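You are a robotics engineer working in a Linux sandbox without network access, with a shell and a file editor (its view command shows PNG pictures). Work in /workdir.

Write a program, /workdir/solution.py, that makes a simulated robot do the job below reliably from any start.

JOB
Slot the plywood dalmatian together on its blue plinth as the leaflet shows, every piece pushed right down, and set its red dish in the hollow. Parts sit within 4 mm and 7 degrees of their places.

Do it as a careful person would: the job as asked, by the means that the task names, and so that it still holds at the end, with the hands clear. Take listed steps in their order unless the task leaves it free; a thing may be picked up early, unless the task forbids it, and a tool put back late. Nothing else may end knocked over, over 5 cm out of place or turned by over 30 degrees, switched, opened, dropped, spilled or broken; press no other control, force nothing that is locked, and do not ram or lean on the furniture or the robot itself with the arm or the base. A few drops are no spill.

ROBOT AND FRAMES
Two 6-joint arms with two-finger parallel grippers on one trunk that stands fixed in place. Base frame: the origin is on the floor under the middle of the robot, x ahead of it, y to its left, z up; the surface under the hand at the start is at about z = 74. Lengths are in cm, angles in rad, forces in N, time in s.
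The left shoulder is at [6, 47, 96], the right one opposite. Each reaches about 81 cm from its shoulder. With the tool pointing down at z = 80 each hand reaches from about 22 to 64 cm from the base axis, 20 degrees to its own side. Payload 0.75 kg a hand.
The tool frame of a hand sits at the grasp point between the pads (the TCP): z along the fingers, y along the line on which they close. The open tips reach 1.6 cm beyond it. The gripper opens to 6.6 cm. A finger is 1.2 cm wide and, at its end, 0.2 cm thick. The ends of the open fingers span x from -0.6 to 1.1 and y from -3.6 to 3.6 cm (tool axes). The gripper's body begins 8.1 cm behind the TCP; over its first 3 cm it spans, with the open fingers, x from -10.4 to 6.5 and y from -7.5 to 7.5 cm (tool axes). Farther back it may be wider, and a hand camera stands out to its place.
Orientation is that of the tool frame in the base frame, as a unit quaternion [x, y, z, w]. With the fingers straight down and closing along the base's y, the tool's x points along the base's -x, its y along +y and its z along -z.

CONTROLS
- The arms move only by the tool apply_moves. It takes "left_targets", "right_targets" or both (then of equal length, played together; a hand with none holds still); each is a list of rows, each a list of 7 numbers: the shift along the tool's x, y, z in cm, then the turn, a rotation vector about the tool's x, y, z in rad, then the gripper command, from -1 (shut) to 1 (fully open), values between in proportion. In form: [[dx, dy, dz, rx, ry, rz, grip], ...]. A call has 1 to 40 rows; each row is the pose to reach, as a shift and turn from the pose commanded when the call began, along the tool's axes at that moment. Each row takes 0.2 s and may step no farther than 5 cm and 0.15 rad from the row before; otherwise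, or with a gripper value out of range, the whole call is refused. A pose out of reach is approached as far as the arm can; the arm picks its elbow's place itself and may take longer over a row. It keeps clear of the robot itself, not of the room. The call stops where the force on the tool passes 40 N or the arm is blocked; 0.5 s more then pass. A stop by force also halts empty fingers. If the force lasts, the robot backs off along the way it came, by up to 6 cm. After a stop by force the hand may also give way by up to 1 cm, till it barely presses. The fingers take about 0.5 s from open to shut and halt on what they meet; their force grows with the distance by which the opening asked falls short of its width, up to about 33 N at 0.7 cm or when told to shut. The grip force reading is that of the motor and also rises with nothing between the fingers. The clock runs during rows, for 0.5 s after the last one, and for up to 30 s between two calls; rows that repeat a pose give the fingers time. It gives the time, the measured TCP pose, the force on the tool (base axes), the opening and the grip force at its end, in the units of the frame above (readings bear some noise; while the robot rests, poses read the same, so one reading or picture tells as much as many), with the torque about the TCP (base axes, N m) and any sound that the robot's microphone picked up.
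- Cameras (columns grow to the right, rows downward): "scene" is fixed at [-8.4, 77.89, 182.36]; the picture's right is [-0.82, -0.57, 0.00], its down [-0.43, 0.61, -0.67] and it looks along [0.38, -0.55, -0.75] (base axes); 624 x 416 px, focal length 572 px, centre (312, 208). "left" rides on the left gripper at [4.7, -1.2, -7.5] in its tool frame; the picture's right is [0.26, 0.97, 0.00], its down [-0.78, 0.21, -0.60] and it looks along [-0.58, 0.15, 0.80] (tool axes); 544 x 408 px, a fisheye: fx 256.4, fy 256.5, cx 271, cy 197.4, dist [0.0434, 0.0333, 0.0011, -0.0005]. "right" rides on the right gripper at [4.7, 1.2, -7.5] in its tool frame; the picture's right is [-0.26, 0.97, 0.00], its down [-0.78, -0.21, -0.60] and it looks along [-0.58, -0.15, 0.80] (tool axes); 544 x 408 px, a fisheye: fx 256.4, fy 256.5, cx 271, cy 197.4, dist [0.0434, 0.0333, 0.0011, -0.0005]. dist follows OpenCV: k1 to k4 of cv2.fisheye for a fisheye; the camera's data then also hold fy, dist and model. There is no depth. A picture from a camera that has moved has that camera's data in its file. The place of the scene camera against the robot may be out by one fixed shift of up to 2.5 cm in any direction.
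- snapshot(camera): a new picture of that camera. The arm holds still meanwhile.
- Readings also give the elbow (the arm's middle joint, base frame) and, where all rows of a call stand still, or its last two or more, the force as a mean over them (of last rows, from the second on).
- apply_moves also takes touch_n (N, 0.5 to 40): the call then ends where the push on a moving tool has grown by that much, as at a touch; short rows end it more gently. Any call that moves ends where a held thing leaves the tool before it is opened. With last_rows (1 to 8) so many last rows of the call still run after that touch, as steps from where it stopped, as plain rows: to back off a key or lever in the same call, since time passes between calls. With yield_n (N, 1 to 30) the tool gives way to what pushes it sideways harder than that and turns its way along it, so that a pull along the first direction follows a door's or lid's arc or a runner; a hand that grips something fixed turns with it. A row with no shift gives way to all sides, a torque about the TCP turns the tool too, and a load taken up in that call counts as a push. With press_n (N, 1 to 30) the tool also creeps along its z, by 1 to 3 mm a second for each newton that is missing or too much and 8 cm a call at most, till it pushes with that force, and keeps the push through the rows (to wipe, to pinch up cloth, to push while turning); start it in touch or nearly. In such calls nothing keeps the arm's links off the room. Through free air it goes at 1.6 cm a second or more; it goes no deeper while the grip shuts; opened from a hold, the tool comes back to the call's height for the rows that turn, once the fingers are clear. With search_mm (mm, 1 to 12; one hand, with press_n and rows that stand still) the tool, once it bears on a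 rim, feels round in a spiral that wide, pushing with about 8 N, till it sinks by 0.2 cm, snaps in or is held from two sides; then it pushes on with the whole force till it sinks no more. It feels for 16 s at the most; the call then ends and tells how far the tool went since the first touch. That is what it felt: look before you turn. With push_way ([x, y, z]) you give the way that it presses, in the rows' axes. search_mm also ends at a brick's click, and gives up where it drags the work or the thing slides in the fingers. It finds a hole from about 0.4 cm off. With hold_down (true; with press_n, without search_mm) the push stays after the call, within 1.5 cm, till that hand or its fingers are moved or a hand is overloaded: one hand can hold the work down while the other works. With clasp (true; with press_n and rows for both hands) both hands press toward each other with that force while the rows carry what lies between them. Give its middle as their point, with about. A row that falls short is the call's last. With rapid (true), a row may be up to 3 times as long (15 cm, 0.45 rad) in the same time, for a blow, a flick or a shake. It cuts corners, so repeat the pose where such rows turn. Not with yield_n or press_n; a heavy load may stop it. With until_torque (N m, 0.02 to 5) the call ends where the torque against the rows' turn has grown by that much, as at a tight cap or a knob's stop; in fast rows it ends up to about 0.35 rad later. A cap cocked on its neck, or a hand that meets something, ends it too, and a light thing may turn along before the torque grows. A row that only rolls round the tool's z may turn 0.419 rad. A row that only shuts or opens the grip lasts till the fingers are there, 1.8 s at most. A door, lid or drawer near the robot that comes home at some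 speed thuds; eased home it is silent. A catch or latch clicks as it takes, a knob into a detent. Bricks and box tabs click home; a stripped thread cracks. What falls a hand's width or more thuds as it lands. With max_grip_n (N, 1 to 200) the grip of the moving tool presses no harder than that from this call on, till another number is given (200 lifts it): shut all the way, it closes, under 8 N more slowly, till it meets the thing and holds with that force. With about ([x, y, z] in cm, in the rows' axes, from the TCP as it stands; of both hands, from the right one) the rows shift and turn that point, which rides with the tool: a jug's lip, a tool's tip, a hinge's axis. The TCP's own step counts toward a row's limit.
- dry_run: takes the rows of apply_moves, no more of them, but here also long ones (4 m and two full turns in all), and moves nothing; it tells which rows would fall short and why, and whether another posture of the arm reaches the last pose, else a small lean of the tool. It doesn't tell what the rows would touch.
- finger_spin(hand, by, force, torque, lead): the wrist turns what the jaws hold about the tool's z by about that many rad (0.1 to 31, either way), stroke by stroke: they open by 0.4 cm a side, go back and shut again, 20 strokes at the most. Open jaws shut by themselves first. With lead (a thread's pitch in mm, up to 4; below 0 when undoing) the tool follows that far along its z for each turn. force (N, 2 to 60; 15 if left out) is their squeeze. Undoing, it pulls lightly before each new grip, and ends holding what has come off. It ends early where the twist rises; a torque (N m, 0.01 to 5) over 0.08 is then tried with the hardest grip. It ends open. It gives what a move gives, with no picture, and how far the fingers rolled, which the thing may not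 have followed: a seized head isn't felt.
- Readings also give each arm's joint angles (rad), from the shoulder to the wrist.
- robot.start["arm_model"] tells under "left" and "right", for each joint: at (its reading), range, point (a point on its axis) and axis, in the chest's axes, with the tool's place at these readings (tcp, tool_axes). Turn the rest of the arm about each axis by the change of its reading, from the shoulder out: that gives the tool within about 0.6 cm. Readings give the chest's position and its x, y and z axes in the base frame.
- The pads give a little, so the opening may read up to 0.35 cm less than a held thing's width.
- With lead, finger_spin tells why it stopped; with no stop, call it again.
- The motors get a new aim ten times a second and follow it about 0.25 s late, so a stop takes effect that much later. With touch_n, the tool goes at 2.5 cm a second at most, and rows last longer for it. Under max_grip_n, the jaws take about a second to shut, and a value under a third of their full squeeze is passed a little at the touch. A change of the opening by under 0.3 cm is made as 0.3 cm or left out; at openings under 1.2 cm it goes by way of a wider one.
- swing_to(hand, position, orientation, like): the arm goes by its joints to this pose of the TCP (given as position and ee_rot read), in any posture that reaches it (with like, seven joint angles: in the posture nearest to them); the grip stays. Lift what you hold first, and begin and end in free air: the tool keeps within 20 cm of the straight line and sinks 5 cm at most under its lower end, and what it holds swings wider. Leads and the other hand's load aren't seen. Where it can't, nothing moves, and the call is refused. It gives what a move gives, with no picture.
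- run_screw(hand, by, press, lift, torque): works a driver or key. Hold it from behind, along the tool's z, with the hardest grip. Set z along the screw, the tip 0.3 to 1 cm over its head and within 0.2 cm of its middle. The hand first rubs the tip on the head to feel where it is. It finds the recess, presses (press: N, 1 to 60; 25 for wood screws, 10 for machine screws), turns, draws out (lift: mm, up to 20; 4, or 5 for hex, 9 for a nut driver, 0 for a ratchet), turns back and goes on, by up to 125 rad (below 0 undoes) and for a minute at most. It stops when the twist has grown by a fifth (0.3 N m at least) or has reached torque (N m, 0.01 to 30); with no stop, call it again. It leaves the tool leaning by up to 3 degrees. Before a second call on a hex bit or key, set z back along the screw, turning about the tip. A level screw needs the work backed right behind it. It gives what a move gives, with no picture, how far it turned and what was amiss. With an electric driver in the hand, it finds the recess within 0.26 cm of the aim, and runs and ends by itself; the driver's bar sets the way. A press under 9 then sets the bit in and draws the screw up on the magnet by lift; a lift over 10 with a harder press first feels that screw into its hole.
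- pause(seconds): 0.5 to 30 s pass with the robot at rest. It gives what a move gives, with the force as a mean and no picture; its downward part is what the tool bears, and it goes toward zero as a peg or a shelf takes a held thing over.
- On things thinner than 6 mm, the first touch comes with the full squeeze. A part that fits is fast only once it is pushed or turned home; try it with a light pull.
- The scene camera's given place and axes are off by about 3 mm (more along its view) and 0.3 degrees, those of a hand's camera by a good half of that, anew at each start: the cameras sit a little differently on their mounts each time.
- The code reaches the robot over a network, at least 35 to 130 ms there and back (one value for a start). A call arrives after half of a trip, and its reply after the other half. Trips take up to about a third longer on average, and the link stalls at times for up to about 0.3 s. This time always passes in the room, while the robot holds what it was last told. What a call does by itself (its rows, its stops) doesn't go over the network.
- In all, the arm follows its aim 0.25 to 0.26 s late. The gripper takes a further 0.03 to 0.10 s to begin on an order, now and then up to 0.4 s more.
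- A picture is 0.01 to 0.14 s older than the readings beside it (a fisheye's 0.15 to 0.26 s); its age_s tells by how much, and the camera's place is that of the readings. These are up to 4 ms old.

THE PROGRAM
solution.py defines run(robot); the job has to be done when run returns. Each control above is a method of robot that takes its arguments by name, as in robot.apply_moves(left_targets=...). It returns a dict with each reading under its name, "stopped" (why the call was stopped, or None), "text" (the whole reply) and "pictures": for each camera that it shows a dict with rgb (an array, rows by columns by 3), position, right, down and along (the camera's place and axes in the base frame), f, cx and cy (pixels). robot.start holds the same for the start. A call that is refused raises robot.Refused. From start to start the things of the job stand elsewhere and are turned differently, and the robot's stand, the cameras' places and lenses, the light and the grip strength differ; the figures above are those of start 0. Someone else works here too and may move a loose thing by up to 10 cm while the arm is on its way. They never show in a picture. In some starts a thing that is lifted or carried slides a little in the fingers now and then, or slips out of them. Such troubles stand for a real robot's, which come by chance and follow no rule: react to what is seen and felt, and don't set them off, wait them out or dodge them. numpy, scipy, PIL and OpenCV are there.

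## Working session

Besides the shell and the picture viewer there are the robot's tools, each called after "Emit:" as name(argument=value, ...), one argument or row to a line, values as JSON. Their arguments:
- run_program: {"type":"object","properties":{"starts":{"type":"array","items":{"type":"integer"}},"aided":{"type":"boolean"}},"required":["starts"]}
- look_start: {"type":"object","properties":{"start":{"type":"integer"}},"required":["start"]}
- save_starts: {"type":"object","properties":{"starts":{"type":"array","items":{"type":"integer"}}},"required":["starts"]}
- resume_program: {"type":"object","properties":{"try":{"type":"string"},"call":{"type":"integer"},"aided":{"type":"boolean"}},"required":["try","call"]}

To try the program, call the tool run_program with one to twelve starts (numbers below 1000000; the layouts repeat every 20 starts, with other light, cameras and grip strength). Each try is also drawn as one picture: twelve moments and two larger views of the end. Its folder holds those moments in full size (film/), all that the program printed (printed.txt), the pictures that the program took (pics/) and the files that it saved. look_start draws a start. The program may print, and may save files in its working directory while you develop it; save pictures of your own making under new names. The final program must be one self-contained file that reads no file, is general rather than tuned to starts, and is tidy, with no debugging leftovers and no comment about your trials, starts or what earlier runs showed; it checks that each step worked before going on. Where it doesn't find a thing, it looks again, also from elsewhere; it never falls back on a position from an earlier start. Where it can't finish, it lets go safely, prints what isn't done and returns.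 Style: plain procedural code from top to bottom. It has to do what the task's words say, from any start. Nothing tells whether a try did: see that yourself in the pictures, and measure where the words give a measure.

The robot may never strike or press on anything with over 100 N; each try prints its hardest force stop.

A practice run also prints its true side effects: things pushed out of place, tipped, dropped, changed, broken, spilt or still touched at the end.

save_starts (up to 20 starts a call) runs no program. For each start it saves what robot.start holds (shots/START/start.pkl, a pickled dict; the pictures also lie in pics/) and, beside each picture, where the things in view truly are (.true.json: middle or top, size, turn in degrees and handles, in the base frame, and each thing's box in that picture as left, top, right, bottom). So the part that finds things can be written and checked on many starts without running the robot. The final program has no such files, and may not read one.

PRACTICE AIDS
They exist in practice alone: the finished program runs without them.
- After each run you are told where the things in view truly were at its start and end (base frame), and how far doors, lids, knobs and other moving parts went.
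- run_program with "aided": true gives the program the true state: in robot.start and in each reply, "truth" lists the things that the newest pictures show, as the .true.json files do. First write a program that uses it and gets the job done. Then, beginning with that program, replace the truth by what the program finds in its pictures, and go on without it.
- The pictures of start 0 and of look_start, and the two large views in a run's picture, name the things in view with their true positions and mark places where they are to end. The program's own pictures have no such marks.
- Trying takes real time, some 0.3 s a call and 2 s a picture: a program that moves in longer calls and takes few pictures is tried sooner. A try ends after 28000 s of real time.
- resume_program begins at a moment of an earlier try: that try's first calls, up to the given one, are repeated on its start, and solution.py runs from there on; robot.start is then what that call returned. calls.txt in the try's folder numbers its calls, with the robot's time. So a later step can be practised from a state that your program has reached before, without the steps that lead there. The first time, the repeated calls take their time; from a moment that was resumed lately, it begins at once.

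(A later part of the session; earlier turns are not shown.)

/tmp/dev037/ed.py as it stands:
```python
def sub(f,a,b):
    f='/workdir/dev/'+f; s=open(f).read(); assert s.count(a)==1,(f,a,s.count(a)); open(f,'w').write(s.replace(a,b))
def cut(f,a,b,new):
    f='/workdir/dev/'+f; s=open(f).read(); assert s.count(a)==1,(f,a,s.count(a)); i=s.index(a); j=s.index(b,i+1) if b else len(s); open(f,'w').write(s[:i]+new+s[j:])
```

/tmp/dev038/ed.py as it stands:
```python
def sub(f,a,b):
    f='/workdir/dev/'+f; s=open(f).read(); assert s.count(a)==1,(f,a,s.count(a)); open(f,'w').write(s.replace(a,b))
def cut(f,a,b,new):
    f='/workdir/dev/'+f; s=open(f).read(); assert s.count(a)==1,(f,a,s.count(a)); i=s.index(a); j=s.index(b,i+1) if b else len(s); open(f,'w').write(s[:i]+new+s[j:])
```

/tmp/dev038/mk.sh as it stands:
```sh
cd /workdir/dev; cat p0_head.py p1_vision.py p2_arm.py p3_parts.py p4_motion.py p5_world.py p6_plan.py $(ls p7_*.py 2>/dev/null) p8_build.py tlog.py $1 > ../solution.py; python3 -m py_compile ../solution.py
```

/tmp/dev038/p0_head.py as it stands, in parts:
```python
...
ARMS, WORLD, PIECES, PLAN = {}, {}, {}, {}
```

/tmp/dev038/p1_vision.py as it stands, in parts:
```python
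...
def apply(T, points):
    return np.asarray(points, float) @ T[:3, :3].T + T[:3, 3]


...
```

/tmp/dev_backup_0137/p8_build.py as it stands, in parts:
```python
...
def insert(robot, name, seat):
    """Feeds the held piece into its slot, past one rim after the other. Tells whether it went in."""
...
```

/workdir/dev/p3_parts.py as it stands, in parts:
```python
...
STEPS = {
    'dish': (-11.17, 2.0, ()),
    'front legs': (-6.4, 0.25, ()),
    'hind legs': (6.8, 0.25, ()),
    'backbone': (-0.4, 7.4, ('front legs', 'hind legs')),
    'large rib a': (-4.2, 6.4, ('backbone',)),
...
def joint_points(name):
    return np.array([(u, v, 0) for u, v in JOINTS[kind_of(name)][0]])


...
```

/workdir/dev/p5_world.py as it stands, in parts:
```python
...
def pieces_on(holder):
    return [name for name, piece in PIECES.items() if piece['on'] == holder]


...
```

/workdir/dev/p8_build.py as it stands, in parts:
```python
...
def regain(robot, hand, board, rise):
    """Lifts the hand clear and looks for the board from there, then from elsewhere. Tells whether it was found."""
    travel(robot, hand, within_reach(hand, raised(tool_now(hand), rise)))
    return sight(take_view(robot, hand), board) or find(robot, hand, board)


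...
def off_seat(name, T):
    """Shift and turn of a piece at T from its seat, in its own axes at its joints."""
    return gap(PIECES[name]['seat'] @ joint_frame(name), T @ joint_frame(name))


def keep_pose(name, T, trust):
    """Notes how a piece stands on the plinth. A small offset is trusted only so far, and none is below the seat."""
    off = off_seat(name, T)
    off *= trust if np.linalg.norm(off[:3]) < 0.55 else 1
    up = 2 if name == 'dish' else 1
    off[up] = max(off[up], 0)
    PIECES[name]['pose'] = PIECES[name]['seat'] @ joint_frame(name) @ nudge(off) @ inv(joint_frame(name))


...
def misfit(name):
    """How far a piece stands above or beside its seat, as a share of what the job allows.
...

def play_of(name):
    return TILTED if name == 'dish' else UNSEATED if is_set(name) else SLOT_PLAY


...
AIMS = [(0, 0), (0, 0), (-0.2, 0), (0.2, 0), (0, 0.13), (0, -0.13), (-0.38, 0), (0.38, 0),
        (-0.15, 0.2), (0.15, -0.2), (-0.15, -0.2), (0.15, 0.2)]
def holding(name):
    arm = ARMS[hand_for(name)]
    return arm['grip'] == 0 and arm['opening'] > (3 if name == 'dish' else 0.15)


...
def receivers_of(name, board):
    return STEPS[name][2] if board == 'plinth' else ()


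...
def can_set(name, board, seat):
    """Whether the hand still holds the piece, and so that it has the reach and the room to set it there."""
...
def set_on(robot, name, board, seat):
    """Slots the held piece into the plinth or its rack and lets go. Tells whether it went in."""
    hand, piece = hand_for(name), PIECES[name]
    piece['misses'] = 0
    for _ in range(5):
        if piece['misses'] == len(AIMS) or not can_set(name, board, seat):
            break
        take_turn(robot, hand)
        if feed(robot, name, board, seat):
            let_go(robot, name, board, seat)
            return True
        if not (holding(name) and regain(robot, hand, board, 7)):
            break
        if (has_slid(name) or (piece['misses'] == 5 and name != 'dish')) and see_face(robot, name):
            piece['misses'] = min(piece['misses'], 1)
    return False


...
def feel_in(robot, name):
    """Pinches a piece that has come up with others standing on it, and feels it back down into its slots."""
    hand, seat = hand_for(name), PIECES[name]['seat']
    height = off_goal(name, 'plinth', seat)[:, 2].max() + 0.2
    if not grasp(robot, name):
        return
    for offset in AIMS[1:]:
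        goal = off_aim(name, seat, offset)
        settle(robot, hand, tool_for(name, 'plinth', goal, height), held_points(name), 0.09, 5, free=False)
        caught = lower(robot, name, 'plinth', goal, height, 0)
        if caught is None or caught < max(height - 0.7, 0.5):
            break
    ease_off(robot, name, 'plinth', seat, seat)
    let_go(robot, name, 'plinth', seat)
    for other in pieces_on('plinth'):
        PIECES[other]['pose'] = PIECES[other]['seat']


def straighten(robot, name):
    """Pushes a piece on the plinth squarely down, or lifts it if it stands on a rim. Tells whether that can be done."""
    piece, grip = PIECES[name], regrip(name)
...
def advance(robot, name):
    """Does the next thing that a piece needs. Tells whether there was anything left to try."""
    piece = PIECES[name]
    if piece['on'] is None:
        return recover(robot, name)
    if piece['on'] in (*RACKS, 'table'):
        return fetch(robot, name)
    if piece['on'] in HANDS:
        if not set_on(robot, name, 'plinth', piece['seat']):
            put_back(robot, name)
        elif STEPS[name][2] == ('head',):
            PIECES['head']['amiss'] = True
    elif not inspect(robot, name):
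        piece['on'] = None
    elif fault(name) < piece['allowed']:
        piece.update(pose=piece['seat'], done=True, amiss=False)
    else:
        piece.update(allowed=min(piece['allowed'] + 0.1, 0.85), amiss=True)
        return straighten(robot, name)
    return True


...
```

```bash
cd /workdir/dev; cat p0_head.py p3_parts.py t4.py tlog.py t11.py; cat sum.sh; cat /tmp/fin.py
```

```text
import cv2
import numpy as np
from scipy import ndimage, sparse
from scipy.spatial.transform import Rotation as Rot

TABLE_Z = 74.0
EDGE_NOISE = 1.2
BLOOM = 0.45
HANDS = ('left', 'right')
ARMS, WORLD, PIECES, PLAN = {}, {}, {}, {}



# ---------------------------------------------------------------- the kit

def pairs(text):
    return [tuple(float(x) for x in pair.split(',')) for pair in text.split()]


def mirrored(text):
    """A symmetric outline from its right half."""
    half = pairs(text)
    return half + [(-u, v) for u, v in reversed(half) if u > 0]


def slot(u, mouth, floor):
    """A chamfered slot in an outline that runs anticlockwise."""
    s = np.sign(floor - mouth)
    return [(u - 0.36 * s, mouth), (u - 0.215 * s, mouth + 0.28 * s), (u - 0.215 * s, floor),
            (u + 0.215 * s, floor), (u + 0.215 * s, mouth + 0.28 * s), (u + 0.36 * s, mouth)]


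def spots(text, colour='spot'):
    """Ellipses, each given by its middle, its two radii and the angle of the first."""
    return [(circle(0, 0, 1) * (a, b) @ turn('z', angle)[:2, :2].T + (u, v), colour)
            for u, v, a, b, angle in pairs(text)]


def plywood(outline, face='white', marks=()):
    return make_shape(outline, 0.4, face, 'cut', marks)


def dish_shape():
    """A round slab with the rim drawn on it, over a slightly wider foot."""
    top = make_shape(circle(0, 0, 2.15, 32), 2.4, 'dish rim', 'dish', [(circle(0, 0, 1.85, 32), 'dish')], faces=1)
    foot = make_shape(circle(0, 0, 2.28, 32), 0.8, 'dish', 'dish', faces=1)
    return dict(top, feet=[(foot, -0.8)], points=np.r_[top['points'], foot['points'] - (0, 0, 1.6)],
                ways=np.r_[top['ways'], foot['ways']])


SHAPES = {
    'front legs': plywood(mirrored(
        '.95,6.75 1.12,6.65 1.2,6.45 1.2,2.25 .96,1.97 .9,1.83 .9,1.15 1.25,1.15 1.25,.31 1.45,0 2.44,0 2.65,.31 '
        '2.65,1.15 3,1.15 3,1.75 2.86,2.04 2.6,2.28 2.6,7.5 2.7,8 2.7,9.62 2.64,10 2.37,10.5 1.96,10.81 1.41,10.95 '
        '.36,10.95 .215,10.67 .215,9.15'),
        marks=spots('1.9,3.57,.28,.34,166 -1.89,5.15,.33,.39,12 1.69,7.75,.33,.39,122 -1.5,9.13,.42,.49,105')),
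    'hind legs': plywood(mirrored(
        '.41,6.75 .61,6.56 .77,5.94 1.06,5.38 1.34,5.09 1.7,4.78 1.7,2.3 1.4,2.01 1.3,1.85 1.3,1.15 1.7,1.15 1.7,.31 '
        '1.9,0 2.9,0 3.1,.31 3.1,1.15 3.5,1.15 3.5,1.74 3.42,1.97 3.28,2.11 2.9,2.3 2.9,5.63 3.06,6.07 3.22,6.73 '
        '3.29,7.57 3.23,8.38 3.02,9.14 2.71,9.73 2.21,10.19 2.09,10.47 1.95,10.66 1.66,10.87 1.31,10.95 .36,10.95 '
        '.215,10.67 .215,9.15'),
        marks=spots('-2.29,3.75,.29,.34,101 2,6.75,.42,.49,9 -2,8.13,.5,.59,170 1.4,9.54,.33,.39,51')),
    'backbone': plywood(
        pairs('-11,6.4 -10.62,2.37 -9.45,0') + slot(-6, 0, 2) + slot(7.2, 0, 2) + pairs('10.8,0 10.98,2.85 10.78,3')
        + slot(9.4, 3, 1.6) + pairs('7.87,3 7.6,3.9 7.4,4')
        + [p for u in (5, 2.8, 0.6, -1.6, -3.8) for p in slot(u, 4, 2)] + pairs('-5.8,4 -6.54,6.2 -6.7,6.4')
        + slot(-8.4, 6.4, 5),
        marks=spots('-.54,1,.41,.49,63 3.86,1,.41,.49,175 8.35,1.22,.33,.38,129 -4.92,1.2,.41,.49,131 '
                    '-9.21,2,.5,.59,42 1.66,2.6,.33,.39,29 -2.73,2.8,.33,.39,99 6.06,2.82,.33,.39,138 '
                    '-7.42,4.4,.41,.49,97')),
    'large rib': plywood(mirrored(
        '.215,3 .215,.28 .36,0 1.19,0 1.63,.07 2.05,.24 2.35,.46 2.69,.9 2.86,1.35 2.9,1.66 2.9,4.2 2.86,4.63 '
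        '2.68,5.14 2.4,5.49 2.05,5.77 1.61,5.95 1.21,6'),
        marks=spots('-1.49,1.61,.33,.39,106 1.8,2.41,.5,.59,144 -.2,4,.25,.29,45 -1.7,4.2,.55,.64,58 1.2,5,.38,.44,7')),
    'small rib': plywood(mirrored(
        '.215,1.8 .215,.28 .36,0 1.2,.02 1.56,.15 1.74,.29 1.99,.62 2.1,1 2.1,3.3 2.04,3.68 1.81,4.06 1.46,4.31 '
        '1.15,4.4'),
        marks=spots('-1.2,1.41,.37,.44,175 1.09,3.01,.46,.54,164 -.8,3.6,.25,.29,89')),
    'collar': plywood(mirrored(
        '.215,1.2 .215,.28 .36,0 1.2,0 1.78,.17 2,.4 2.17,.72 2.3,1.2 2.3,3.93 2.15,4.49 1.98,4.75 1.71,4.96 1.3,5.1 '
        '.36,5.1 .215,4.82 .215,3.9'), 'red', spots('1.4,2.58,.3,.3,0 -1.4,2.58,.3,.3,0', 'stud')),
    'rump': plywood(mirrored(
        '.215,1.8 .215,.28 .36,0 1.72,0 2.19,.16 2.46,.42 2.59,.74 2.59,2.47 2.47,2.94 1.56,5.08 1.34,5.33 1.07,5.46 '
        '.73,5.5 .36,5.5 .215,5.22 .215,4.4'),
        marks=spots('1.59,1.02,.29,.34,99 -1.4,2.01,.5,.59,128 1.19,3.21,.33,.39,6')),
    'tail': plywood(
        pairs('-1.55,.15 -1.43,0') + slot(-0.47, 0, 1.25)
        + pairs('.95,0 1.09,.1 1.09,2 1.33,2.73 1.48,3.27 1.55,3.98 1.54,4.44 1.39,5.19 1.17,5.69 .77,6.38 .45,6.6 '
                '.24,6.59 .06,6.48 .02,6.27 .33,5.73 .52,5.25 .59,4.68 .5,3.98 .39,3.6 .15,3.1 -.31,2.5 -.63,2.2 '
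                '-.93,2.01 -1.49,1.96 -1.55,1.78'),
        marks=spots('.63,3,.34,.4,73 1.04,4.58,.26,.3,166 .45,6.15,.42,.42,0')),
    'head': plywood(
        pairs('-3.83,4.43 -3.9,4.06 -3.89,3.27 -3.77,2.92 -3.51,2.66 -3.28,2.56 -2.9,2.53 -.95,2.53 -.62,2.32 -.49,2 '
              '-.49,0') + slot(1.92, 0, 1.4)
        + pairs('3.52,0 3.52,3.11 3.59,3.41 3.79,3.77 3.9,4.48 3.78,5.11 3.42,5.74 2.88,6.21 2.18,6.52')
        + slot(1.53, 6.58, 5) + pairs('.5,6.51 -.2,6.2 -.66,5.83 -1.12,5.14 -1.31,4.94 -1.51,4.85')
        + slot(-2.27, 4.84, 4.34) + pairs('-3.21,4.84 -3.46,4.78 -3.69,4.62'),
        marks=spots('1.01,1.64,.42,.5,20 -.88,3.34,.21,.25,120 2.92,3.63,.42,.5,97 -3.6,4.26,.45,.5,153 .03,5.03,.32,.32,0')),
    'bone': plywood(mirrored(
        '.215,1.4 .215,1 .36,.75 1.6,.75 1.65,.3 1.9,.06 2.25,0 2.6,.1 2.9,.4 3,.78 2.9,1.15 2.7,1.45 2.9,1.75 3,2.12 '
        '2.9,2.5 2.6,2.8 2.25,2.9 1.9,2.84 1.65,2.6 1.6,2.15'), 'tan'),
    'ears': plywood(mirrored(
        '.215,1.95 .215,1.07 .36,.8 1.26,.8 1.4,.67 1.68,.26 2,.02 2.6,0 2.79,.11 3,.43 3.13,.87 3.19,1.43 3.13,2.11 '
        '2.98,2.77 2.65,3.49 2.35,3.85 2.06,4.06 1.7,4.1 1.43,4.04 1.14,4.1'), 'black'),
    'dish': dish_shape(),
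    'plinth': make_shape(
        rectangle(0, 0, 30, 13), 2.8, 'blue', 'blue side',
        [(rectangle(u, side * v, 0.68, 1.68), 'blue slot') for u, v in ((-6.4, 1.95), (6.8, 2.4)) for side in (1, -1)]
        + [(circle(-11.17, -3.29, 2.35, 32), 'hollow')], 0.3),
    'rack': make_shape(rectangle(0, 0, 24, 21), 2.4, 'wood', 'wood side', step=0.3)}

UPRIGHT = turn('x', 90)

# Each rack's pieces, with their places (u, v) on it.
RACKS = {
    'left rack': {'hind legs': (-7.2, 8.25), 'front legs': (1.0, 8.25), 'rump': (8.2, 8.25),
                  'large rib a': (-7.15, 0.75), 'small rib a': (0.85, 0.75), 'large rib b': (8.1, 0.75),
                  'ears': (-7.2, -6.75), 'large rib c': (1.05, -6.75), 'small rib b': (8.2, -6.75)},
    'right rack': {'backbone': (0.0, 8.25), 'head': (-6.2, 0.75), 'tail': (2.2, 0.75), 'collar': (8.45, 0.75),
                   'bone': (-6.25, -6.75), 'dish': (5.0, -5.8)}}


def kind_of(name):
    return name[:-2] if 'rib' in name else name.split()[-1] if 'rack' in name else name


def racked(rack, name):
    """A piece's pose on its rack."""
    u, v = RACKS[rack][name]
    return pose((u, v, 1.2)) if name == 'dish' else pose((u, v, 0), UPRIGHT)


# The leaflet's steps. For each piece: its place (u, z) on the plinth and the pieces that it slots into.
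STEPS = {
    'dish': (-11.17, 2.0, ()),
    'front legs': (-6.4, 0.25, ()),
    'hind legs': (6.8, 0.25, ()),
    'backbone': (-0.4, 7.4, ('front legs', 'hind legs')),
    'large rib a': (-4.2, 6.4, ('backbone',)),
    'large rib b': (-2.0, 6.4, ('backbone',)),
    'large rib c': (0.2, 6.4, ('backbone',)),
    'small rib a': (2.4, 7.6, ('backbone',)),
    'small rib b': (4.6, 7.6, ('backbone',)),
    'collar': (-8.8, 11.2, ('backbone',)),
    'rump': (9.0, 7.2, ('backbone',)),
    'tail': (9.47, 10.35, ('rump',)),
    'head': (-10.72, 13.7, ('collar',)),
    'bone': (-12.99, 16.64, ('head',)),
    'ears': (-9.19, 16.75, ('head',))}

# For each kind of piece: the points (u, v) that have to meet their slots, and the heights above its place at
# which it can catch on a rim: first where the two slots' mouths meet, then where a mouth meets a slot's floor.
JOINTS = {
    'dish': ([(2, 0), (0, 2), (-2, 0), (0, -2)], [0.6]), 'front legs': ([(-1.95, 0), (1.95, 0)], [1.15]),
    'hind legs': ([(-2.4, 0), (2.4, 0)], [1.15]), 'backbone': ([(-6, 2), (7.2, 2)], [3.8, 2.0]),
    'large rib': ([(0, 3)], [5.0, 3.0, 2.0]), 'small rib': ([(0, 1.8)], [3.8, 2.0]),
    'collar': ([(0, 1.2)], [2.6, 1.4]), 'rump': ([(0, 1.8)], [3.2, 1.8]), 'tail': ([(-0.47, 1.25)], [2.35, 1.25]),
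    'head': ([(1.92, 1.4)], [2.6, 1.4]), 'bone': ([(0, 1.4)], [1.15, 0.65]), 'ears': ([(0, 1.95)], [2.73, 1.58])}
LENGTHWISE = ('backbone', 'tail', 'head')
HOLLOW_V = -3.29

# Where the fingertips go on each kind of piece: (u, v, the way along u that the wrist leans).
GRIPS = {
    'front legs': [(0.3, 7.8, 1)], 'hind legs': [(0.3, 7.8, 1)], 'large rib': [(1.45, 4.05, 1)],
    'small rib': [(1.35, 2.6, 1)], 'collar': [(1.1, 2.7, 1)], 'rump': [(1.0, 3.1, 1)], 'ears': [(1.5, 2.1, 1)],
    'bone': [(2.0, 1.75, 1)], 'head': [(1.5, 3.7, -1), (2.1, 3.7, 1)], 'tail': [(1.2, 3.3, -1), (0.5, 3.3, 1)],
    'backbone': [(0.2, 1.9, -1), (-2.0, 1.9, -1), (-6.9, 4.0, -1), (-1.2, 1.9, 1), (3.2, 1.9, 1), (5.5, 1.9, 1)]}

# The head's slots for the bone and the ears, and the grips that stay free once other pieces are slotted in.
HEAD_SLOTS = np.array([(-2.27, 4.34, 0), (1.53, 5.0, 0)])
LATE_GRIPS = {'head': [(2.9, 4.4, 1), (0.2, 4.2, -1)], 'front legs': [(1.8, 9.5, 1)], 'hind legs': [(2.1, 8.9, 1)]}
FINGERTIP = np.array([0.45, 0.0, 1.65])


def seated(name, way=1):
    """A piece's pose on the plinth; a piece that stands across the dog may face either way."""
    u, z = STEPS[name][:2]
    if name == 'dish':
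        return pose((u, HOLLOW_V, z), turn('z', way))
    return pose((u, 0, z), UPRIGHT if name in LENGTHWISE else turn('z', 90 * way) @ UPRIGHT)


def joint_points(name):
    return np.array([(u, v, 0) for u, v in JOINTS[kind_of(name)][0]])


def joint_frame(name):
    return pose(joint_points(name).mean(0))


def hand_for(name):
    return 'left' if name in RACKS['left rack'] else 'right'

CURRENT=[None]
def STEP(name):
    if CURRENT[0]!=name:
        CURRENT[0]=name
        pickle.dump((ARMS,WORLD,PIECES),open(f'state_{len(LOG)-1}.pkl','wb'))
        DEBUG('#####',name,len(LOG)-1)
main=build


import pickle, time, traceback
np.set_printoptions(precision=2,suppress=True,linewidth=200)
LOG=[]; OUT=open('debug.txt','w'); LAST={}; FITS=[]; FACES=[]
def DEBUG(*a):
    out=[]
    for x in a:
        if isinstance(x,dict) and 'picture' in x: out.append(f'#{len(LOG)-1}')
        elif isinstance(x,dict) and 'hits' in x:
            out.append(f"[{int(x['hits'].sum())}/{int(x['count'].sum())}]")
        elif isinstance(x,np.ndarray) and x.shape==(6,): out.append(str(x*[1,1,1,57.3,57.3,57.3]))
        elif isinstance(x,float): out.append(f'{x:.2f}')
        else: out.append(str(x))
    print(*out,file=OUT,flush=True)
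_fit=fit
def fit(view,camera,sigma,bodies,wanted,loose=(),search=True):
    r=_fit(view,camera,sigma,bodies,wanted,loose,search)
    names={id(s):n for n,s in SHAPES.items()}
    FITS.append(dict(i=len(LOG)-1,hand=view.get('hand'),pivot=view['pivot'],mount=ARMS[view['hand']]['mount'],opening=ARMS[view['hand']]['opening'],camera=camera,sigma=sigma,bodies=[(names[id(s)],T) for s,T in bodies],wanted=list(wanted),loose=list(loose),search=search,pixel=r.get('pixel'),hit=r.get('hit'),hits=r['hits'],count=r['count'],out=r['camera']))
    return r
def FORCE(h): return LAST[h+'_force']
def TRUTH(robot,name=None):
    r=robot.r.snapshot(camera='scene')
    return [(t['name'],t['centre'],t['yaw'],t['tilt']) for t in r.get('truth',[]) if name is None or t['name'].split()[-1] in name]
class Spy:
    def __init__(s,robot): s.r=robot; s.start=robot.start; s.Refused=robot.Refused; LOG.append(('start',dict(robot.start),{})); s.tag=''
    def __getattr__(s,name):
        f=getattr(s.r,name)
        def g(**kw):
            r=f(**kw); LOG.append(('snap '+s.tag if name=='snapshot' else name,dict(r),{h:ARMS[h]['command'].copy() for h in ARMS}))
            if name!='snapshot': LAST.update(r)
            if name=='apply_moves':
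                odd=[l for l in r['text'].split('\n') if ': [' not in l and 'width' not in l and 'grasp_force' not in l and 'clock' not in l and 'stops so far' not in l]
                if odd: DEBUG('NOTE',len(LOG)-1,r['stopped'],odd)
            return r
        return g
def run(robot):
    try: main(Spy(robot))
    except Exception: DEBUG(traceback.format_exc())
    finally: pickle.dump(LOG,open('log.pkl','wb')); pickle.dump(FITS,open('fits.pkl','wb')); pickle.dump(FACES,open('faces.pkl','wb'))

def STEP(name): DEBUG('#####',name,len(LOG)-1)
def main(robot):
    # (run, call, state before the trouble, state at the call, piece to inspect, last piece to set)
    for run_,call,before,name,last in [('038_start142',429,386,'small rib b','collar'),('038_start147',508,436,'rump','tail'),('039_start142',241,241,'backbone','large rib a')]:
        D=f'/workdir/runs/{run_}/'; L=pickle.load(open(D+'log.pkl','rb'))
        r=[x[1] for x in L[:call+1] if 'left_position' in x[1]][-1]
        if np.abs(np.subtract(r['left_position']+r['right_position'],list(robot.start['left_position'])+list(robot.start['right_position']))).max()<0.3: break
    a,w,p=pickle.load(open(D+f'state_{call}.pkl','rb')); ARMS.update(a); PIECES.update(p)
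    WORLD.update(pickle.load(open(D+f'state_{before}.pkl','rb'))[1]); WORLD['hand']=w['hand']
    WORLD['x'][24:]=w['x'][24:]; loosen('plinth',0.2,0.5)
    for h in HANDS: ARMS[h]['residue']=np.eye(4)
    for n in pieces_on('plinth'): PIECES[n].update(pose=PIECES[n]['seat'],amiss=False)
    note_readings(robot.start); LAST.update(robot.start); PIECES[name]['done']=False
    DEBUG('resume',run_)
    global undone
    order=list(STEPS); full=undone
    undone=lambda:[n for n in full() if order.index(n)<=order.index(last)]
    assemble(robot); review(robot)
    for hand in HANDS: park(robot,hand)
    DEBUG('DONE',undone())
for d in /workdir/runs/$1_*; do echo "--- $d"; grep -E "${2:-=====|MISS|None|NOTE|Error|PUSH|FIND|FOUND|LOST|PUT|FAILED|STRAI|DONE}" $d/debug.txt | sed 's/np.float64//g' | cut -c1-${W:-190} | head -${N:-70}; done
import glob,pickle,sys,numpy as np
for d in sorted(sum([glob.glob(f'/workdir/runs/{a}_*') for a in sys.argv[1:]],[])):
    try: L=pickle.load(open(d+'/log.pkl','rb'))
    except: continue
    last={}
    for t,r,c in L[-14:]:
        for x in r.get('truth',[]): last[x['name']]=x
    pl=[x for n,x in last.items() if 'plinth' in n]
    if not pl: continue
    p=pl[0]
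    pts={n:np.array(x['centre']) for n,x in last.items()}
    # refine the plinth's yaw by its legs
    legs=[pts[n] for n in pts if 'legs' in n]
    a=np.radians(p['yaw'])
    out=[]
    for n,x in last.items():
        if 'plinth' in n or 'rack' in n or 'leaf' in n: continue
        v=np.array(x['centre'])-p['centre']
        u,w=v[0]*np.cos(a)+v[1]*np.sin(a),-v[0]*np.sin(a)+v[1]*np.cos(a)
        if any(k in n for k in ('head','ears','bone','collar','tail','backbone')): out.append(f"{n.split()[-1][:4]} {u:.2f} {w:+.2f} {x['centre'][2]} t{x['tilt']}")
    print(d[14:].ljust(13),' | '.join(sorted(out)))
```

```bash
cd /workdir/dev; cat p4_motion.py; sed -n 1,305p p5_world.py
```

```text
# ---------------------------------------------------------------- moving the soft arms

FULL_OPENING = 6.6
FRICTION_LAG = np.array([5, 12, 5, 3, 3, 5]) * 1e-3
LEAST_MOVE = np.array([1.5, 2, 2, 3, 3, 3]) * 1e-3
JOINT_NOISE = np.array([2, 2.5, 5, 3, 4, 3]) * 1e-3
STIFFNESS = np.array([63, 200, 200, 40, 70, 20]) * 100


def note_readings(reply):
    for hand in HANDS:
        arm = ARMS[hand]
        arm['read'] = pose(reply[hand + '_position'], Rot.from_quat(reply[hand + '_ee_rot']).as_matrix())
        arm['q'] = joints_for(hand, arm['read'])
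        arm['opening'], arm['force'] = reply[hand + '_gripper_width'], reply[hand + '_force']


def start_arms(start):
    """Each joint rests off its command by a sag, and by a lag against the way it moved: 'trail' learns both."""
    for hand in HANDS:
        ARMS[hand] = {'grip': FULL_OPENING, 'trail': np.c_[np.zeros(6), FRICTION_LAG], 'residue': np.eye(4),
                      'trail doubt': np.tile(np.diag([8e-3, 2e-3]) ** 2, (6, 1, 1)), 'way': np.zeros(6),
                      'midplane': 0.0}
    note_readings(start)
    for arm in ARMS.values():
        arm['command'] = arm['q'].copy()


def learn_trail(arm, moved, travel):
    arm['trail doubt'] += np.diag([1.2e-2, 2e-3]) ** 2 * min(travel, 0.5) + np.diag([8e-4, 2e-4]) ** 2
    for j in np.nonzero(moved)[0]:
        h, P = np.array([1, -arm['way'][j]]), arm['trail doubt'][j]
        gain = P @ h / (h @ P @ h + JOINT_NOISE[j] ** 2)
        arm['trail'][j] += gain * (arm['q'][j] - arm['command'][j] - h @ arm['trail'][j])
        P -= np.outer(gain, h @ P)
    arm['trail'][:, 1] = np.clip(arm['trail'][:, 1], 0.6 * FRICTION_LAG, 1.7 * FRICTION_LAG)


def forget_command(arm):
    """After a move that the robot ended in its own way, the command lies somewhere near the readings."""
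    arm['command'], arm['trail'][:, 0] = arm['q'].copy(), 0
    arm['trail doubt'][:, 0, 0] += 12e-3 ** 2


def send(robot, hand, commands, **options):
    """Plays these joint commands, split into rows that are short enough. Tells whether they ran to their end."""
    arm = ARMS[hand]
    rows = [arm['command']]
    for q in commands:
        d = gap(chain(hand, rows[-1])[0], chain(hand, q)[0])
        n = int(max(np.linalg.norm(d[:3]) / 4, np.linalg.norm(d[3:]) / 0.12)) + 1
        rows += list(np.linspace(rows[-1], q, n + 1)[1:])
    grip = float(np.clip(2 * arm['grip'] / FULL_OPENING - 1, -1, 1))
    for first in range(1, len(rows), 40):
        base = chain(hand, arm['command'])[0]
        targets = [gap(base, chain(hand, q)[0]).tolist() + [grip] for q in rows[first:first + 40]]
        reply = robot.apply_moves(**{hand + '_targets': targets}, **options)
        note_readings(reply)
        arm['command'] = rows[first:first + 40][-1]
        if reply['stopped'] or 'as far as' in reply['text']:
            forget_command(arm)
            return False
    return True


def follow(robot, hand, path, free=True, **options):
    """Moves the joints through these readings, leading each joint by its sag and lag."""
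    arm = ARMS[hand]
    sag, lag = arm['trail'].T
    begin = last = arm['q']
    commands, slid = [arm['command']], np.zeros(6)
    for q in path:
        moves = np.abs(q - last) > LEAST_MOVE
        way = np.where(moves, np.sign(q - last), arm['way'])
        lead = np.where(moves, way * lag - sag, commands[-1] - last)
        if (way != arm['way']).any():
            commands.append(np.where(way != arm['way'], last + lead, commands[-1]))
        slid = np.where(way == arm['way'], slid, 0) + moves * np.abs(q - last)
        last, arm['way'] = np.where(moves, q, last), way
        commands.append(np.where(moves, q + lead, commands[-1]))
    arrived = send(robot, hand, commands[1:] + commands[-1:], **options)
    if arrived and free:
        slid = np.minimum(slid, np.abs(arm['q'] - begin) + 0.02 * (len(path) > 1))
        learn_trail(arm, slid > 3e-3, np.abs(arm['q'] - begin)[:3].sum())
    return arrived


def shove(robot, hand, path):
    """Moves the joints through these readings against a load, adding what level force the fingertips need."""
    arm, force = ARMS[hand], np.zeros(2)
    sag, lag = arm['trail'].T
    for q in path + path[-1:] * 2:
        T, points, axes = chain(hand, q)
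        lever = np.cross(axes, apply(T, FINGERTIP) - points)[:, :2]
        give = lever / STIFFNESS[:, None]
        arm['way'] = np.where(np.abs(q - arm['q']) > LEAST_MOVE, np.sign(q - arm['q']), arm['way'])
        command = q + arm['way'] * lag - sag + give @ force
        if not send(robot, hand, list(np.linspace(arm['command'], command, 4)[1:]) + [command]):
            return
        miss = apply(T, FINGERTIP) - apply(arm['read'], FINGERTIP)
        force += 0.8 * np.linalg.solve(lever.T @ give + 0.06 * np.eye(2), miss[:2])
        DEBUG('   shove', miss, force, FORCE(hand))
        stuck = max(np.linalg.norm(force), np.linalg.norm(arm['force'])) > 24 or abs(miss[2]) > 1.1
        if stuck or (q is path[-1] and np.linalg.norm(miss[:2]) < 0.3):
            return


def set_grip(robot, hand, opening, **options):
    ARMS[hand]['grip'] = opening
    send(robot, hand, [ARMS[hand]['command']], **options)


# ---------------------------------------------------------------- where things are

# One Kalman filter holds each arm's joint and tool offsets and each board's x, y and yaw.
BLOCK = {'left': np.arange(0, 12), 'right': np.arange(12, 24), 'plinth': np.arange(24, 27),
         'left rack': np.arange(27, 30), 'right rack': np.arange(30, 33)}
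BOARDS = ('plinth', 'left rack', 'right rack')
ARM_SIGMA = np.r_[0.02, 0.025, 0.035, 0.05, 0.05, 0.04, spread(0.4, 0.6)]
BODY_SWAY = np.r_[0.15, 0.04, 0.02, np.radians([0.3, 0.1, 0.2])]
DOG_ADRIFT = np.r_[0.4, 0.4, 0.8, np.radians([2, 4, 2])]
MODEL_NOISE = spread(0.07, 0.15)


def start_world():
    WORLD.update(x=np.zeros(33), P=np.diag(np.r_[ARM_SIGMA, ARM_SIGMA, np.ones(9)] ** 2), known=set(),
                 front=0.0, back=np.inf, hand=None)
    PLAN.clear()
    PIECES.update({name: {'on': rack, 'pose': racked(rack, name), 'done': False, 'amiss': False, 'allowed': 0.6,
                          'tries': 0} for rack in RACKS for name in RACKS[rack]})
    for hand in HANDS:
        q = joints_for(hand, leaning((40, -15 * SENSE[hand], 85), 180, 0))
        update_world(lambda x: (true_tool(hand, q, x) - chain(hand, q)[0])[:3, 3], BLOCK[hand], np.eye(3) * 0.7 ** 2)


def true_tool(hand, q, x=None):
    offsets = (WORLD['x'] if x is None else x)[BLOCK[hand]]
    return chain(hand, q + offsets[:6])[0] @ nudge(offsets[6:])


def tool_now(hand):
    """The tool's true pose, including what the last picture showed beyond the model."""
    return true_tool(hand, ARMS[hand]['q']) @ ARMS[hand]['residue']


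def joints_to(hand, T):
    """The joint readings at which the tool truly has this pose."""
    offsets = WORLD['x'][BLOCK[hand]]
    return joints_for(hand, T @ inv(nudge(offsets[6:]) @ ARMS[hand]['residue'])) - offsets[:6]


def flat_pose(board, place):
    """The pose of a board that lies on the table at this place (x, y, yaw), or at these places."""
    x, y, yaw = np.moveaxis(place, -1, 0)
    T = np.zeros(x.shape + (4, 4)) + pose((0, 0, TABLE_Z + SHAPES[kind_of(board)]['high'][2]))
    T[..., 0, 3], T[..., 1, 3] = x, y
    T[..., 0, 0], T[..., 1, 1], T[..., 1, 0], T[..., 0, 1] = np.cos(yaw), np.cos(yaw), np.sin(yaw), -np.sin(yaw)
    return T


def board_pose(board, x=None):
    return flat_pose(board, (WORLD['x'] if x is None else x)[BLOCK[board]])


def pose_of(name):
    if name in BOARDS:
        return board_pose(name)
    on = PIECES[name]['on']
    return (tool_now(on) if on in HANDS else board_pose(on) if on in BOARDS else np.eye(4)) @ PIECES[name]['pose']


def pieces_on(holder):
    return [name for name, piece in PIECES.items() if piece['on'] == holder]


def is_set(name):
    return PIECES[name]['on'] == 'plinth'


def things(boards=BOARDS, hands=()):
    """The names of these boards and of the pieces on them and in these hands."""
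    return ([name for board in boards if board in WORLD['known'] for name in [board] + pieces_on(board)]
            + [name for hand in hands for name in pieces_on(hand)])


def bodies_of(names):
    return [(SHAPES[kind_of(name)], pose_of(name)) for name in names]


def slopes(function, x, columns):
    J = np.zeros((len(function(x)), len(x)))
    J[:, columns] = np.array([function(x + 1e-5 * np.eye(len(x))[k]) - function(x) for k in columns]).T / 1e-5
    return J


def update_world(error, columns, noise):
    """An iterated Kalman update toward error(x) = 0."""
    prior, P = WORLD['x'], WORLD['P']
    x = prior
    for _ in range(3):
        J = slopes(error, x, columns)
        S = J @ P @ J.T + noise
        news = -error(x) - J @ (prior - x)
        gain = P @ J.T @ np.linalg.inv(S)
        x, before = prior + gain @ news, x
        if np.abs(x - before).max() < 2e-3:
            break
    WORLD.update(x=x, P=P - gain @ S @ gain.T)


def loosen(board, cm, degrees, at=None):
    """Adds doubt to a board's pose, and sets it if it is given."""
    k = BLOCK[board]
    WORLD['P'][k, k] += np.array([cm, cm, np.radians(degrees)]) ** 2
    if at is not None:
        WORLD['x'][k] = at


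def take_view(robot, hand):
    arm = ARMS[hand]
    picture = robot.snapshot(camera=hand)['pictures'][hand]
    if 'mount' not in arm:
        arm['mount'] = inv(arm['read']) @ camera_pose(picture)
    return dict(make_view(picture, arm['mount'], arm['opening']), hand=hand, q=arm['q'])


def camera_now(hand):
    return tool_now(hand) @ ARMS[hand]['mount']


def share_found(result, members, least=25):
    return result['hits'][members].sum() / max(result['count'][members].sum(), least)


def with_load(name):
    """A piece and, if it stands on the backbone, all that is slotted into it and so leans with it."""
    if not is_set(name) or name == 'backbone' or not STEPS[name][2]:
        return [name]
    return [name] + [top for other in pieces_on('plinth') if name in STEPS[other][2] for top in with_load(other)]


def loose_group(names, name, T, play):
    return T @ joint_frame(name), [names.index(other) for other in with_load(name)], play


def register(view, board, slack=None, camera=None):
    """Fits a board with its pieces to a view and learns from it. Gives the fit, or None if they aren't there.

    slack: for some pieces, how far each may be off its pose on the board. One piece may be missing altogether,
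    and the dog may have come out of the plinth.
    """
    hand, names = view['hand'], things(hands=[view['hand']])
    wanted = [names.index(name) for name in things([board])]
    columns = np.r_[BLOCK[hand], BLOCK[board]]

    def tool_on_board(x):
        return inv(board_pose(board, x)) @ true_tool(hand, view['q'], x)

    expected = tool_on_board(WORLD['x'])
    J = slopes(lambda x: gap(expected, tool_on_board(x)), WORLD['x'], columns)
    sigma = 1.5 * np.sqrt(np.diag(J @ WORLD['P'] @ J.T)) + spread(0.2, 0.6)
    dog = [names.index(name) for name in pieces_on(board) if board == 'plinth' and STEPS[name][2]]
    loose = [(board_pose(board) @ pose((0, 0, 9)), dog, BODY_SWAY)] if dog else []
    loose += [loose_group(names, name, pose_of(name), slack[name]) for name in STEPS if name in (slack or ())]
    legs = [names.index(name) for name in pieces_on(board) if 'legs' in name]
    adrift = [(board_pose(board) @ pose((0, 0, 3)), legs + dog, DOG_ADRIFT)]
    fits, near = [], camera is not None or sigma[:3].max() < 0.5
    tries = [(False, 1, [])] * int(near) + [(True, 1, [])] + [(True, 1, adrift)] * bool(dog) + [(True, 1.6, [])]
    for search, wider, extra in tries:
        result = fit(view, camera_now(hand) if camera is None else camera, sigma * wider, bodies_of(names), wanted,
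                     extra + loose, search)
        fits.append((2 * result['hits'].sum() - result['count'].sum() - 15 * wider - 40 * len(extra), result))
        if extra: DEBUG('  ADRIFT?', view, [(round(s), round(share_found(r, wanted[:1]), 2)) for s, r in fits], [gap(pose_of(names[k]), result['bodies'][k][1])[:3] for k in legs])
        if share_found(result, wanted) > 0.7 and result['hits'][wanted[0]] > 0.5 * result['count'][wanted[0]] - 5:
            break
    result = max(fits, key=lambda item: item[0])[1]
    worst = max(wanted[1:], key=lambda k: result['count'][k] - 2 * result['hits'][k], default=None)
    if max(share_found(result, wanted, 50), share_found(result, [k for k in wanted if k != worst], 100)) < 0.58:
        return None
    seen = inv(board_pose(board)) @ result['camera'] @ inv(ARMS[hand]['mount'])
    result.update(names=names, board=board_pose(board))
    update_world(lambda x: gap(seen, tool_on_board(x)), columns, result['doubt'][:6, :6] + np.diag(MODEL_NOISE ** 2))
    ARMS[hand]['residue'] = inv(tool_on_board(WORLD['x'])) @ seen
    return result


# ---------------------------------------------------------------- finding the boards

MAP_X, MAP_Y = np.arange(5, 90, 0.5), np.arange(-70, 70, 0.5)


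def colour_masks(rgb):
    """Blue, wood, mat and red pixels, after taking out the colour cast that the mat shows.

    Where a colour's strongest channel is overexposed, the other two have to tell it.
    """
    soft = cv2.GaussianBlur(rgb.astype(np.float32), (0, 0), 1.2)
    log, glaring = np.log(soft + 8), soft > 225
    warm, cool = log[..., 0] - log[..., 1], log[..., 2] - log[..., 1]
    pale_blue, pale_wood = glaring[..., 2] & (warm < -0.12), glaring[..., 0] & (cool < -0.2) & (cool > -0.5)
    mat = (warm < -0.17) & (cool < 0.08) & ~pale_blue
    if mat.sum() > 3000:
        warm = warm - np.clip(np.median(warm[mat]) + 0.4, -0.1, 0.1)
        cool = cool - np.clip(np.median(cool[mat]) + 0.15, -0.1, 0.1)
    return {'plinth': (cool - warm > 0.4) & (cool > 0.13) | pale_blue,
            'rack': (warm > 0.1) & (warm < 0.6) & (cool < -0.22) | pale_wood,
            'mat': (warm < -0.2) & (cool < 0.05) & ~pale_blue, 'dish': warm > 0.7}


def map_points(z):
    return np.stack(np.meshgrid(MAP_X, MAP_Y, z, indexing='ij'), -1)[:, :, 0]


def from_above(view, camera, image, z):
    """An image of the view laid on the level z; not a number where the view doesn't show it."""
    pixels = to_pixels(view['picture'], apply(inv(camera), map_points(z)))
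    return np.where(read_at(view['free'].astype(np.float32), pixels) > 0.9,
                    read_at(image.astype(np.float32), pixels), np.nan)


def likely_places(view, board):
    """Poses (x, y, yaw) of the board at the patch of its colour and size, each way round."""
    kind = kind_of(board)
    masks = colour_masks(view['picture']['rgb'])
    other = masks['mat'] | masks['rack' if kind == 'plinth' else 'plinth']
    evidence = from_above(view, camera_now(view['hand']), masks[kind] * 1.2 - other * 0.8 - 0.2, TABLE_Z + 2)
    evidence = np.nan_to_num(evidence).astype(np.float32)
    if kind == 'rack':
        evidence[:, MAP_Y * SENSE[board.split()[0]] > 12] = 0
    half = SHAPES[kind]['high'][:2]
    offsets = np.stack(np.mgrid[-42:43, -42:43], -1) * 0.5
    best = (0.35 * 16 * half.prod(), None)
    for yaw in np.arange(0, 180, 3):
        beyond = (np.abs(offsets @ turn('z', yaw)[:2, :2]) - half).max(-1)
        score = (cv2.filter2D(evidence, -1, (beyond < 0).astype(np.float32))
                 - cv2.filter2D(np.maximum(evidence, 0), -1, ((beyond > 0.8) & (beyond < 3)).astype(np.float32)))
        i, j = np.unravel_index(score.argmax(), score.shape)
        best = max(best, (score[i, j], (MAP_X[i], MAP_Y[j], yaw)), key=lambda item: item[0])
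    if best[1] is None:
        return []
    x, y, yaw = best[1]
    return [np.array([x, y, np.radians(yaw + extra)]) for extra in np.arange(0, 360, 180 if kind == 'plinth' else 90)]


def detect(view, board):
    """Looks for a board anywhere in the view. Tells whether it was found beyond doubt."""
    camera, tries = camera_now(view['hand']), []
    for place in likely_places(view, board):
        T = flat_pose(board, place)
        pixels = to_pixels(view['picture'], apply(inv(camera) @ T, OUTER_POINTS[kind_of(board)]))
        if read_at(view['free'].astype(np.float32), pixels[None]).mean() < 0.8:
            return False
        bodies = [(SHAPES[kind_of(board)], T)]
        bodies += [(SHAPES[kind_of(name)], T @ PIECES[name]['pose']) for name in pieces_on(board)]
        result = fit(dict(view, pivot=inv(camera) @ T), camera, spread(1.2, 3.5), bodies, range(len(bodies)))
        as_before = board in WORLD['known'] and np.cos(place[2] - WORLD['x'][BLOCK[board]][2]) > 0.75
        tries.append((2 * result['hits'].sum() - result['count'].sum() + 25 * as_before, place, result))
    tries.sort(key=lambda item: -item[0])
    if not tries:
        return False
    score, place, result = tries[0]
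    if score < max(50, tries[1][0] + 20) or np.trace(result['doubt'][:3, :3]) > 0.7 ** 2:
        return False
    before = WORLD['x'].copy(), WORLD['P'].copy(), set(WORLD['known'])
    loosen(board, 5, 12, place)
    WORLD['known'].add(board)
    if register(view, board, camera=result['camera']) is None:
        WORLD['x'], WORLD['P'], WORLD['known'] = before
        return False
    return True


def spot_dish(view):
    """Looks for the dish, level or leaning, at each red patch of the view and keeps how it stands.

    Tells whether it was found.
    """
    camera, best = camera_now(view['hand']), (0.55, None)
    others = bodies_of([name for name in things() if name != 'dish'])
    red = colour_masks(view['picture']['rgb'])['dish'] & view['free']
    sizes, middles = cv2.connectedComponentsWithStats(red.astype(np.uint8))[2:]
    rays = to_rays(view['picture'], middles[1:][sizes[1:, cv2.CC_STAT_AREA] > 200]) @ camera[:3, :3].T
    guesses = [(1.2, 0, 0), (3.8, 0, 0)] + [(z, way, 25) for z in (2.2, 4.5) for way in range(0, 360, 60)]
    for height, way, lean in guesses:
        for ray in rays[rays[:, 2] < -0.3]:
            T = pose(camera[:3, 3] + ray * (TABLE_Z + height - camera[2, 3]) / ray[2],
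                     turn('z', way) @ turn('y', lean) @ turn('z', -way))
            if best[0] > 0.75 or T[0, 3] > WORLD['back']:
                continue
            for cm, degrees in ((0.6, 5 + lean / 4), (0.3, 2 + lean / 6)):
                result = fit(view, camera, np.zeros(6), [(SHAPES['dish'], T)] + others, [0],
                             [(T, [0], spread(cm, (degrees, degrees, 0)))])
                T = result['bodies'][0][1]
            if share_found(result, [0], 40) > 0.4: DEBUG('   dish?', view, height, way, lean, share_found(result, [0], 40), result, T[:3, 3], T[:2, 2])
            best = max(best, (share_found(result, [0], 40) - lean / 500, T), key=lambda item: item[0])
    if best[1] is not None:
        PIECES['dish'].update(on='table', pose=best[1])
    return best[1] is not None


def find_table_ends(views):
    """The table's front edge and the leaflet's foot are where the mat between the racks begins and ends."""
    middle = np.mean([board_pose(rack)[:2, 3] for rack in RACKS], 0)
    lane = np.abs(MAP_Y - middle[1]) < 12
    points = map_points(TABLE_Z)[:, lane]
    seen, mat = np.zeros((2, len(MAP_X)))
    for view in views:
        camera = true_tool(view['hand'], view['q']) @ ARMS[view['hand']]['mount']
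        laid = from_above(view, camera, colour_masks(view['picture']['rgb'])['mat'], TABLE_Z)[:, lane]
        hidden = cast(camera[:3, 3], unit(points - camera[:3, 3]).reshape(-1, 3), bodies_of(things()))[2] >= 0
        laid[hidden.reshape(laid.shape)] = np.nan
        seen, mat = seen + np.isfinite(laid).sum(1), mat + np.nansum(laid, 1)
    score = np.r_[0, np.cumsum(2 * mat / (seen + 5) - 0.9 * seen / (seen + 5) - 0.1)]
    k = np.searchsorted(MAP_X, middle[0])
    WORLD['front'], WORLD['back'] = MAP_X[score[:k].argmin()], MAP_X[k + score[k:].argmax() - 1]
```

```bash
cd /workdir/dev; rm -rf /tmp/dev040; cp -r /workdir/dev /tmp/dev040; cat > /tmp/e1.py <<'EOF'
import sys; sys.path.insert(0,'/workdir/dev')
from ed import *
sub('p8_build.py','''    off = off_seat(name, T)
    off *= trust if np.linalg.norm(off[:3]) < 0.55 else 1
''','''    off = off_seat(name, T)
    shifts = apply(T, joint_points(name)) - apply(PIECES[name]['seat'], joint_points(name))
    off *= trust if np.linalg.norm(shifts, axis=1).max() < 0.55 else 1
''')
sub('p8_build.py','''def play_of(name):''','''def far_off(names):
    """Whether any of these pieces has been seen to stand far from its seat."""
    return any(PIECES[name]['amiss'] and misfit(name) > 1.6 for name in names)


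def play_of(name):''')
sub('p8_build.py','''    for _ in range(5):
        if piece['misses'] == len(AIMS) or not can_set(name, board, seat):
            break
''','''    for attempt in range(5):
        if piece['misses'] == len(AIMS) or not can_set(name, board, seat):
            break
''')
sub('p8_build.py','''        if not (holding(name) and regain(robot, hand, board, 7)):
            break
''','''        if not (holding(name) and regain(robot, hand, board, 7)) or (attempt and far_off(receivers_of(name, board))):
            break
''')
sub('p8_build.py','''    for other in pieces_on('plinth'):
        PIECES[other]['pose'] = PIECES[other]['seat']


def straighten''','''    for other in pieces_on('plinth'):
        PIECES[other]['pose'] = PIECES[other]['seat']
        PIECES[other]['done'] &= 'legs' not in other


def straighten''')
sub('p8_build.py','''    else:
        piece.update(allowed=min(piece['allowed'] + 0.1, 0.85), amiss=True)
        return straighten(robot, name)
''','''    elif far_off(STEPS[name][2]):
        piece['amiss'] = True
    else:
        piece.update(allowed=min(piece['allowed'] + 0.1, 0.85), amiss=True)
        return straighten(robot, name)
''')
EOF
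python3 /tmp/e1.py && sh mk.sh t11.py && echo ok
```

```text
ok
```

Emit:
resume_program(
  try="039_start142",
  call=241,
  aided=true,
)

```text
start 142: the program ran to its end; ended at 701 s after 110 calls; force stops 0; side effects: none; picture: runs/041_start142/film.png
truly, at the start (base frame, cm): blue dog plinth middle [49.5, 0.3, 75.4], turned -98.0 degrees; hind legs middle [56.8, 38.7, 80.7], turned -90.0 degrees; front legs middle [56.8, 30.5, 80.7], turned -90.0 degrees; rump middle [56.8, 23.3, 77.9], turned -90.0 degrees; large rib middle [49.3, 38.6, 78.2], turned -90.0 degrees; small rib middle [49.3, 30.7, 77.4], turned -90.0 degrees; large rib middle [49.3, 23.4, 78.2], turned -90.0 degrees; black ears middle [41.8, 38.7, 77.3], turned -90.0 degrees; large rib middle [41.8, 30.4, 78.2], turned -90.0 degrees; small rib middle [41.8, 23.3, 77.4], turned -90.0 degrees; backbone middle [57.7, -30.4, 78.4], turned -89.0 degrees; dog head middle [50.1, -24.3, 78.5], turned -89.0 degrees; dog tail middle [50.3, -32.7, 78.5], turned -89.0 degrees; red collar middle [50.4, -39.0, 77.7], turned -89.0 degrees; plywood bone middle [42.6, -24.5, 76.7], turned -89.0 degrees; toy dog dish middle [43.7, -35.7, 76.4], turned -89.0 degrees
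truly, at the end (base frame, cm): blue dog plinth middle [40.9, -0.7, 75.4], turned 30.0 degrees; hind legs middle [46.8, 2.6, 81.1], turned -60.0 degrees; front legs middle [35.3, -3.9, 81.1], turned -60.0 degrees; rump middle [56.8, 23.3, 77.9], turned -90.0 degrees; large rib middle [37.3, -2.8, 84.8], turned -60.0 degrees; small rib middle [49.2, 30.7, 77.4], turned -90.0 degrees; large rib middle [49.3, 23.5, 78.2], turned -90.0 degrees; black ears middle [41.7, 38.7, 77.3], turned -90.0 degrees; large rib middle [41.7, 30.4, 78.2], turned -90.0 degrees; small rib middle [41.8, 23.3, 77.4], turned -90.0 degrees; backbone middle [40.6, -1.0, 86.0], turned 30.0 degrees; dog head middle [50.1, -24.4, 78.5], turned -89.0 degrees; dog tail middle [50.2, -32.8, 78.5], turned -89.0 degrees; red collar middle [50.3, -39.0, 77.7], turned -89.0 degrees; plywood bone middle [42.6, -24.5, 76.7], turned -89.0 degrees; toy dog dish middle [32.8, -9.1, 77.4], turned -27.0 degrees
```

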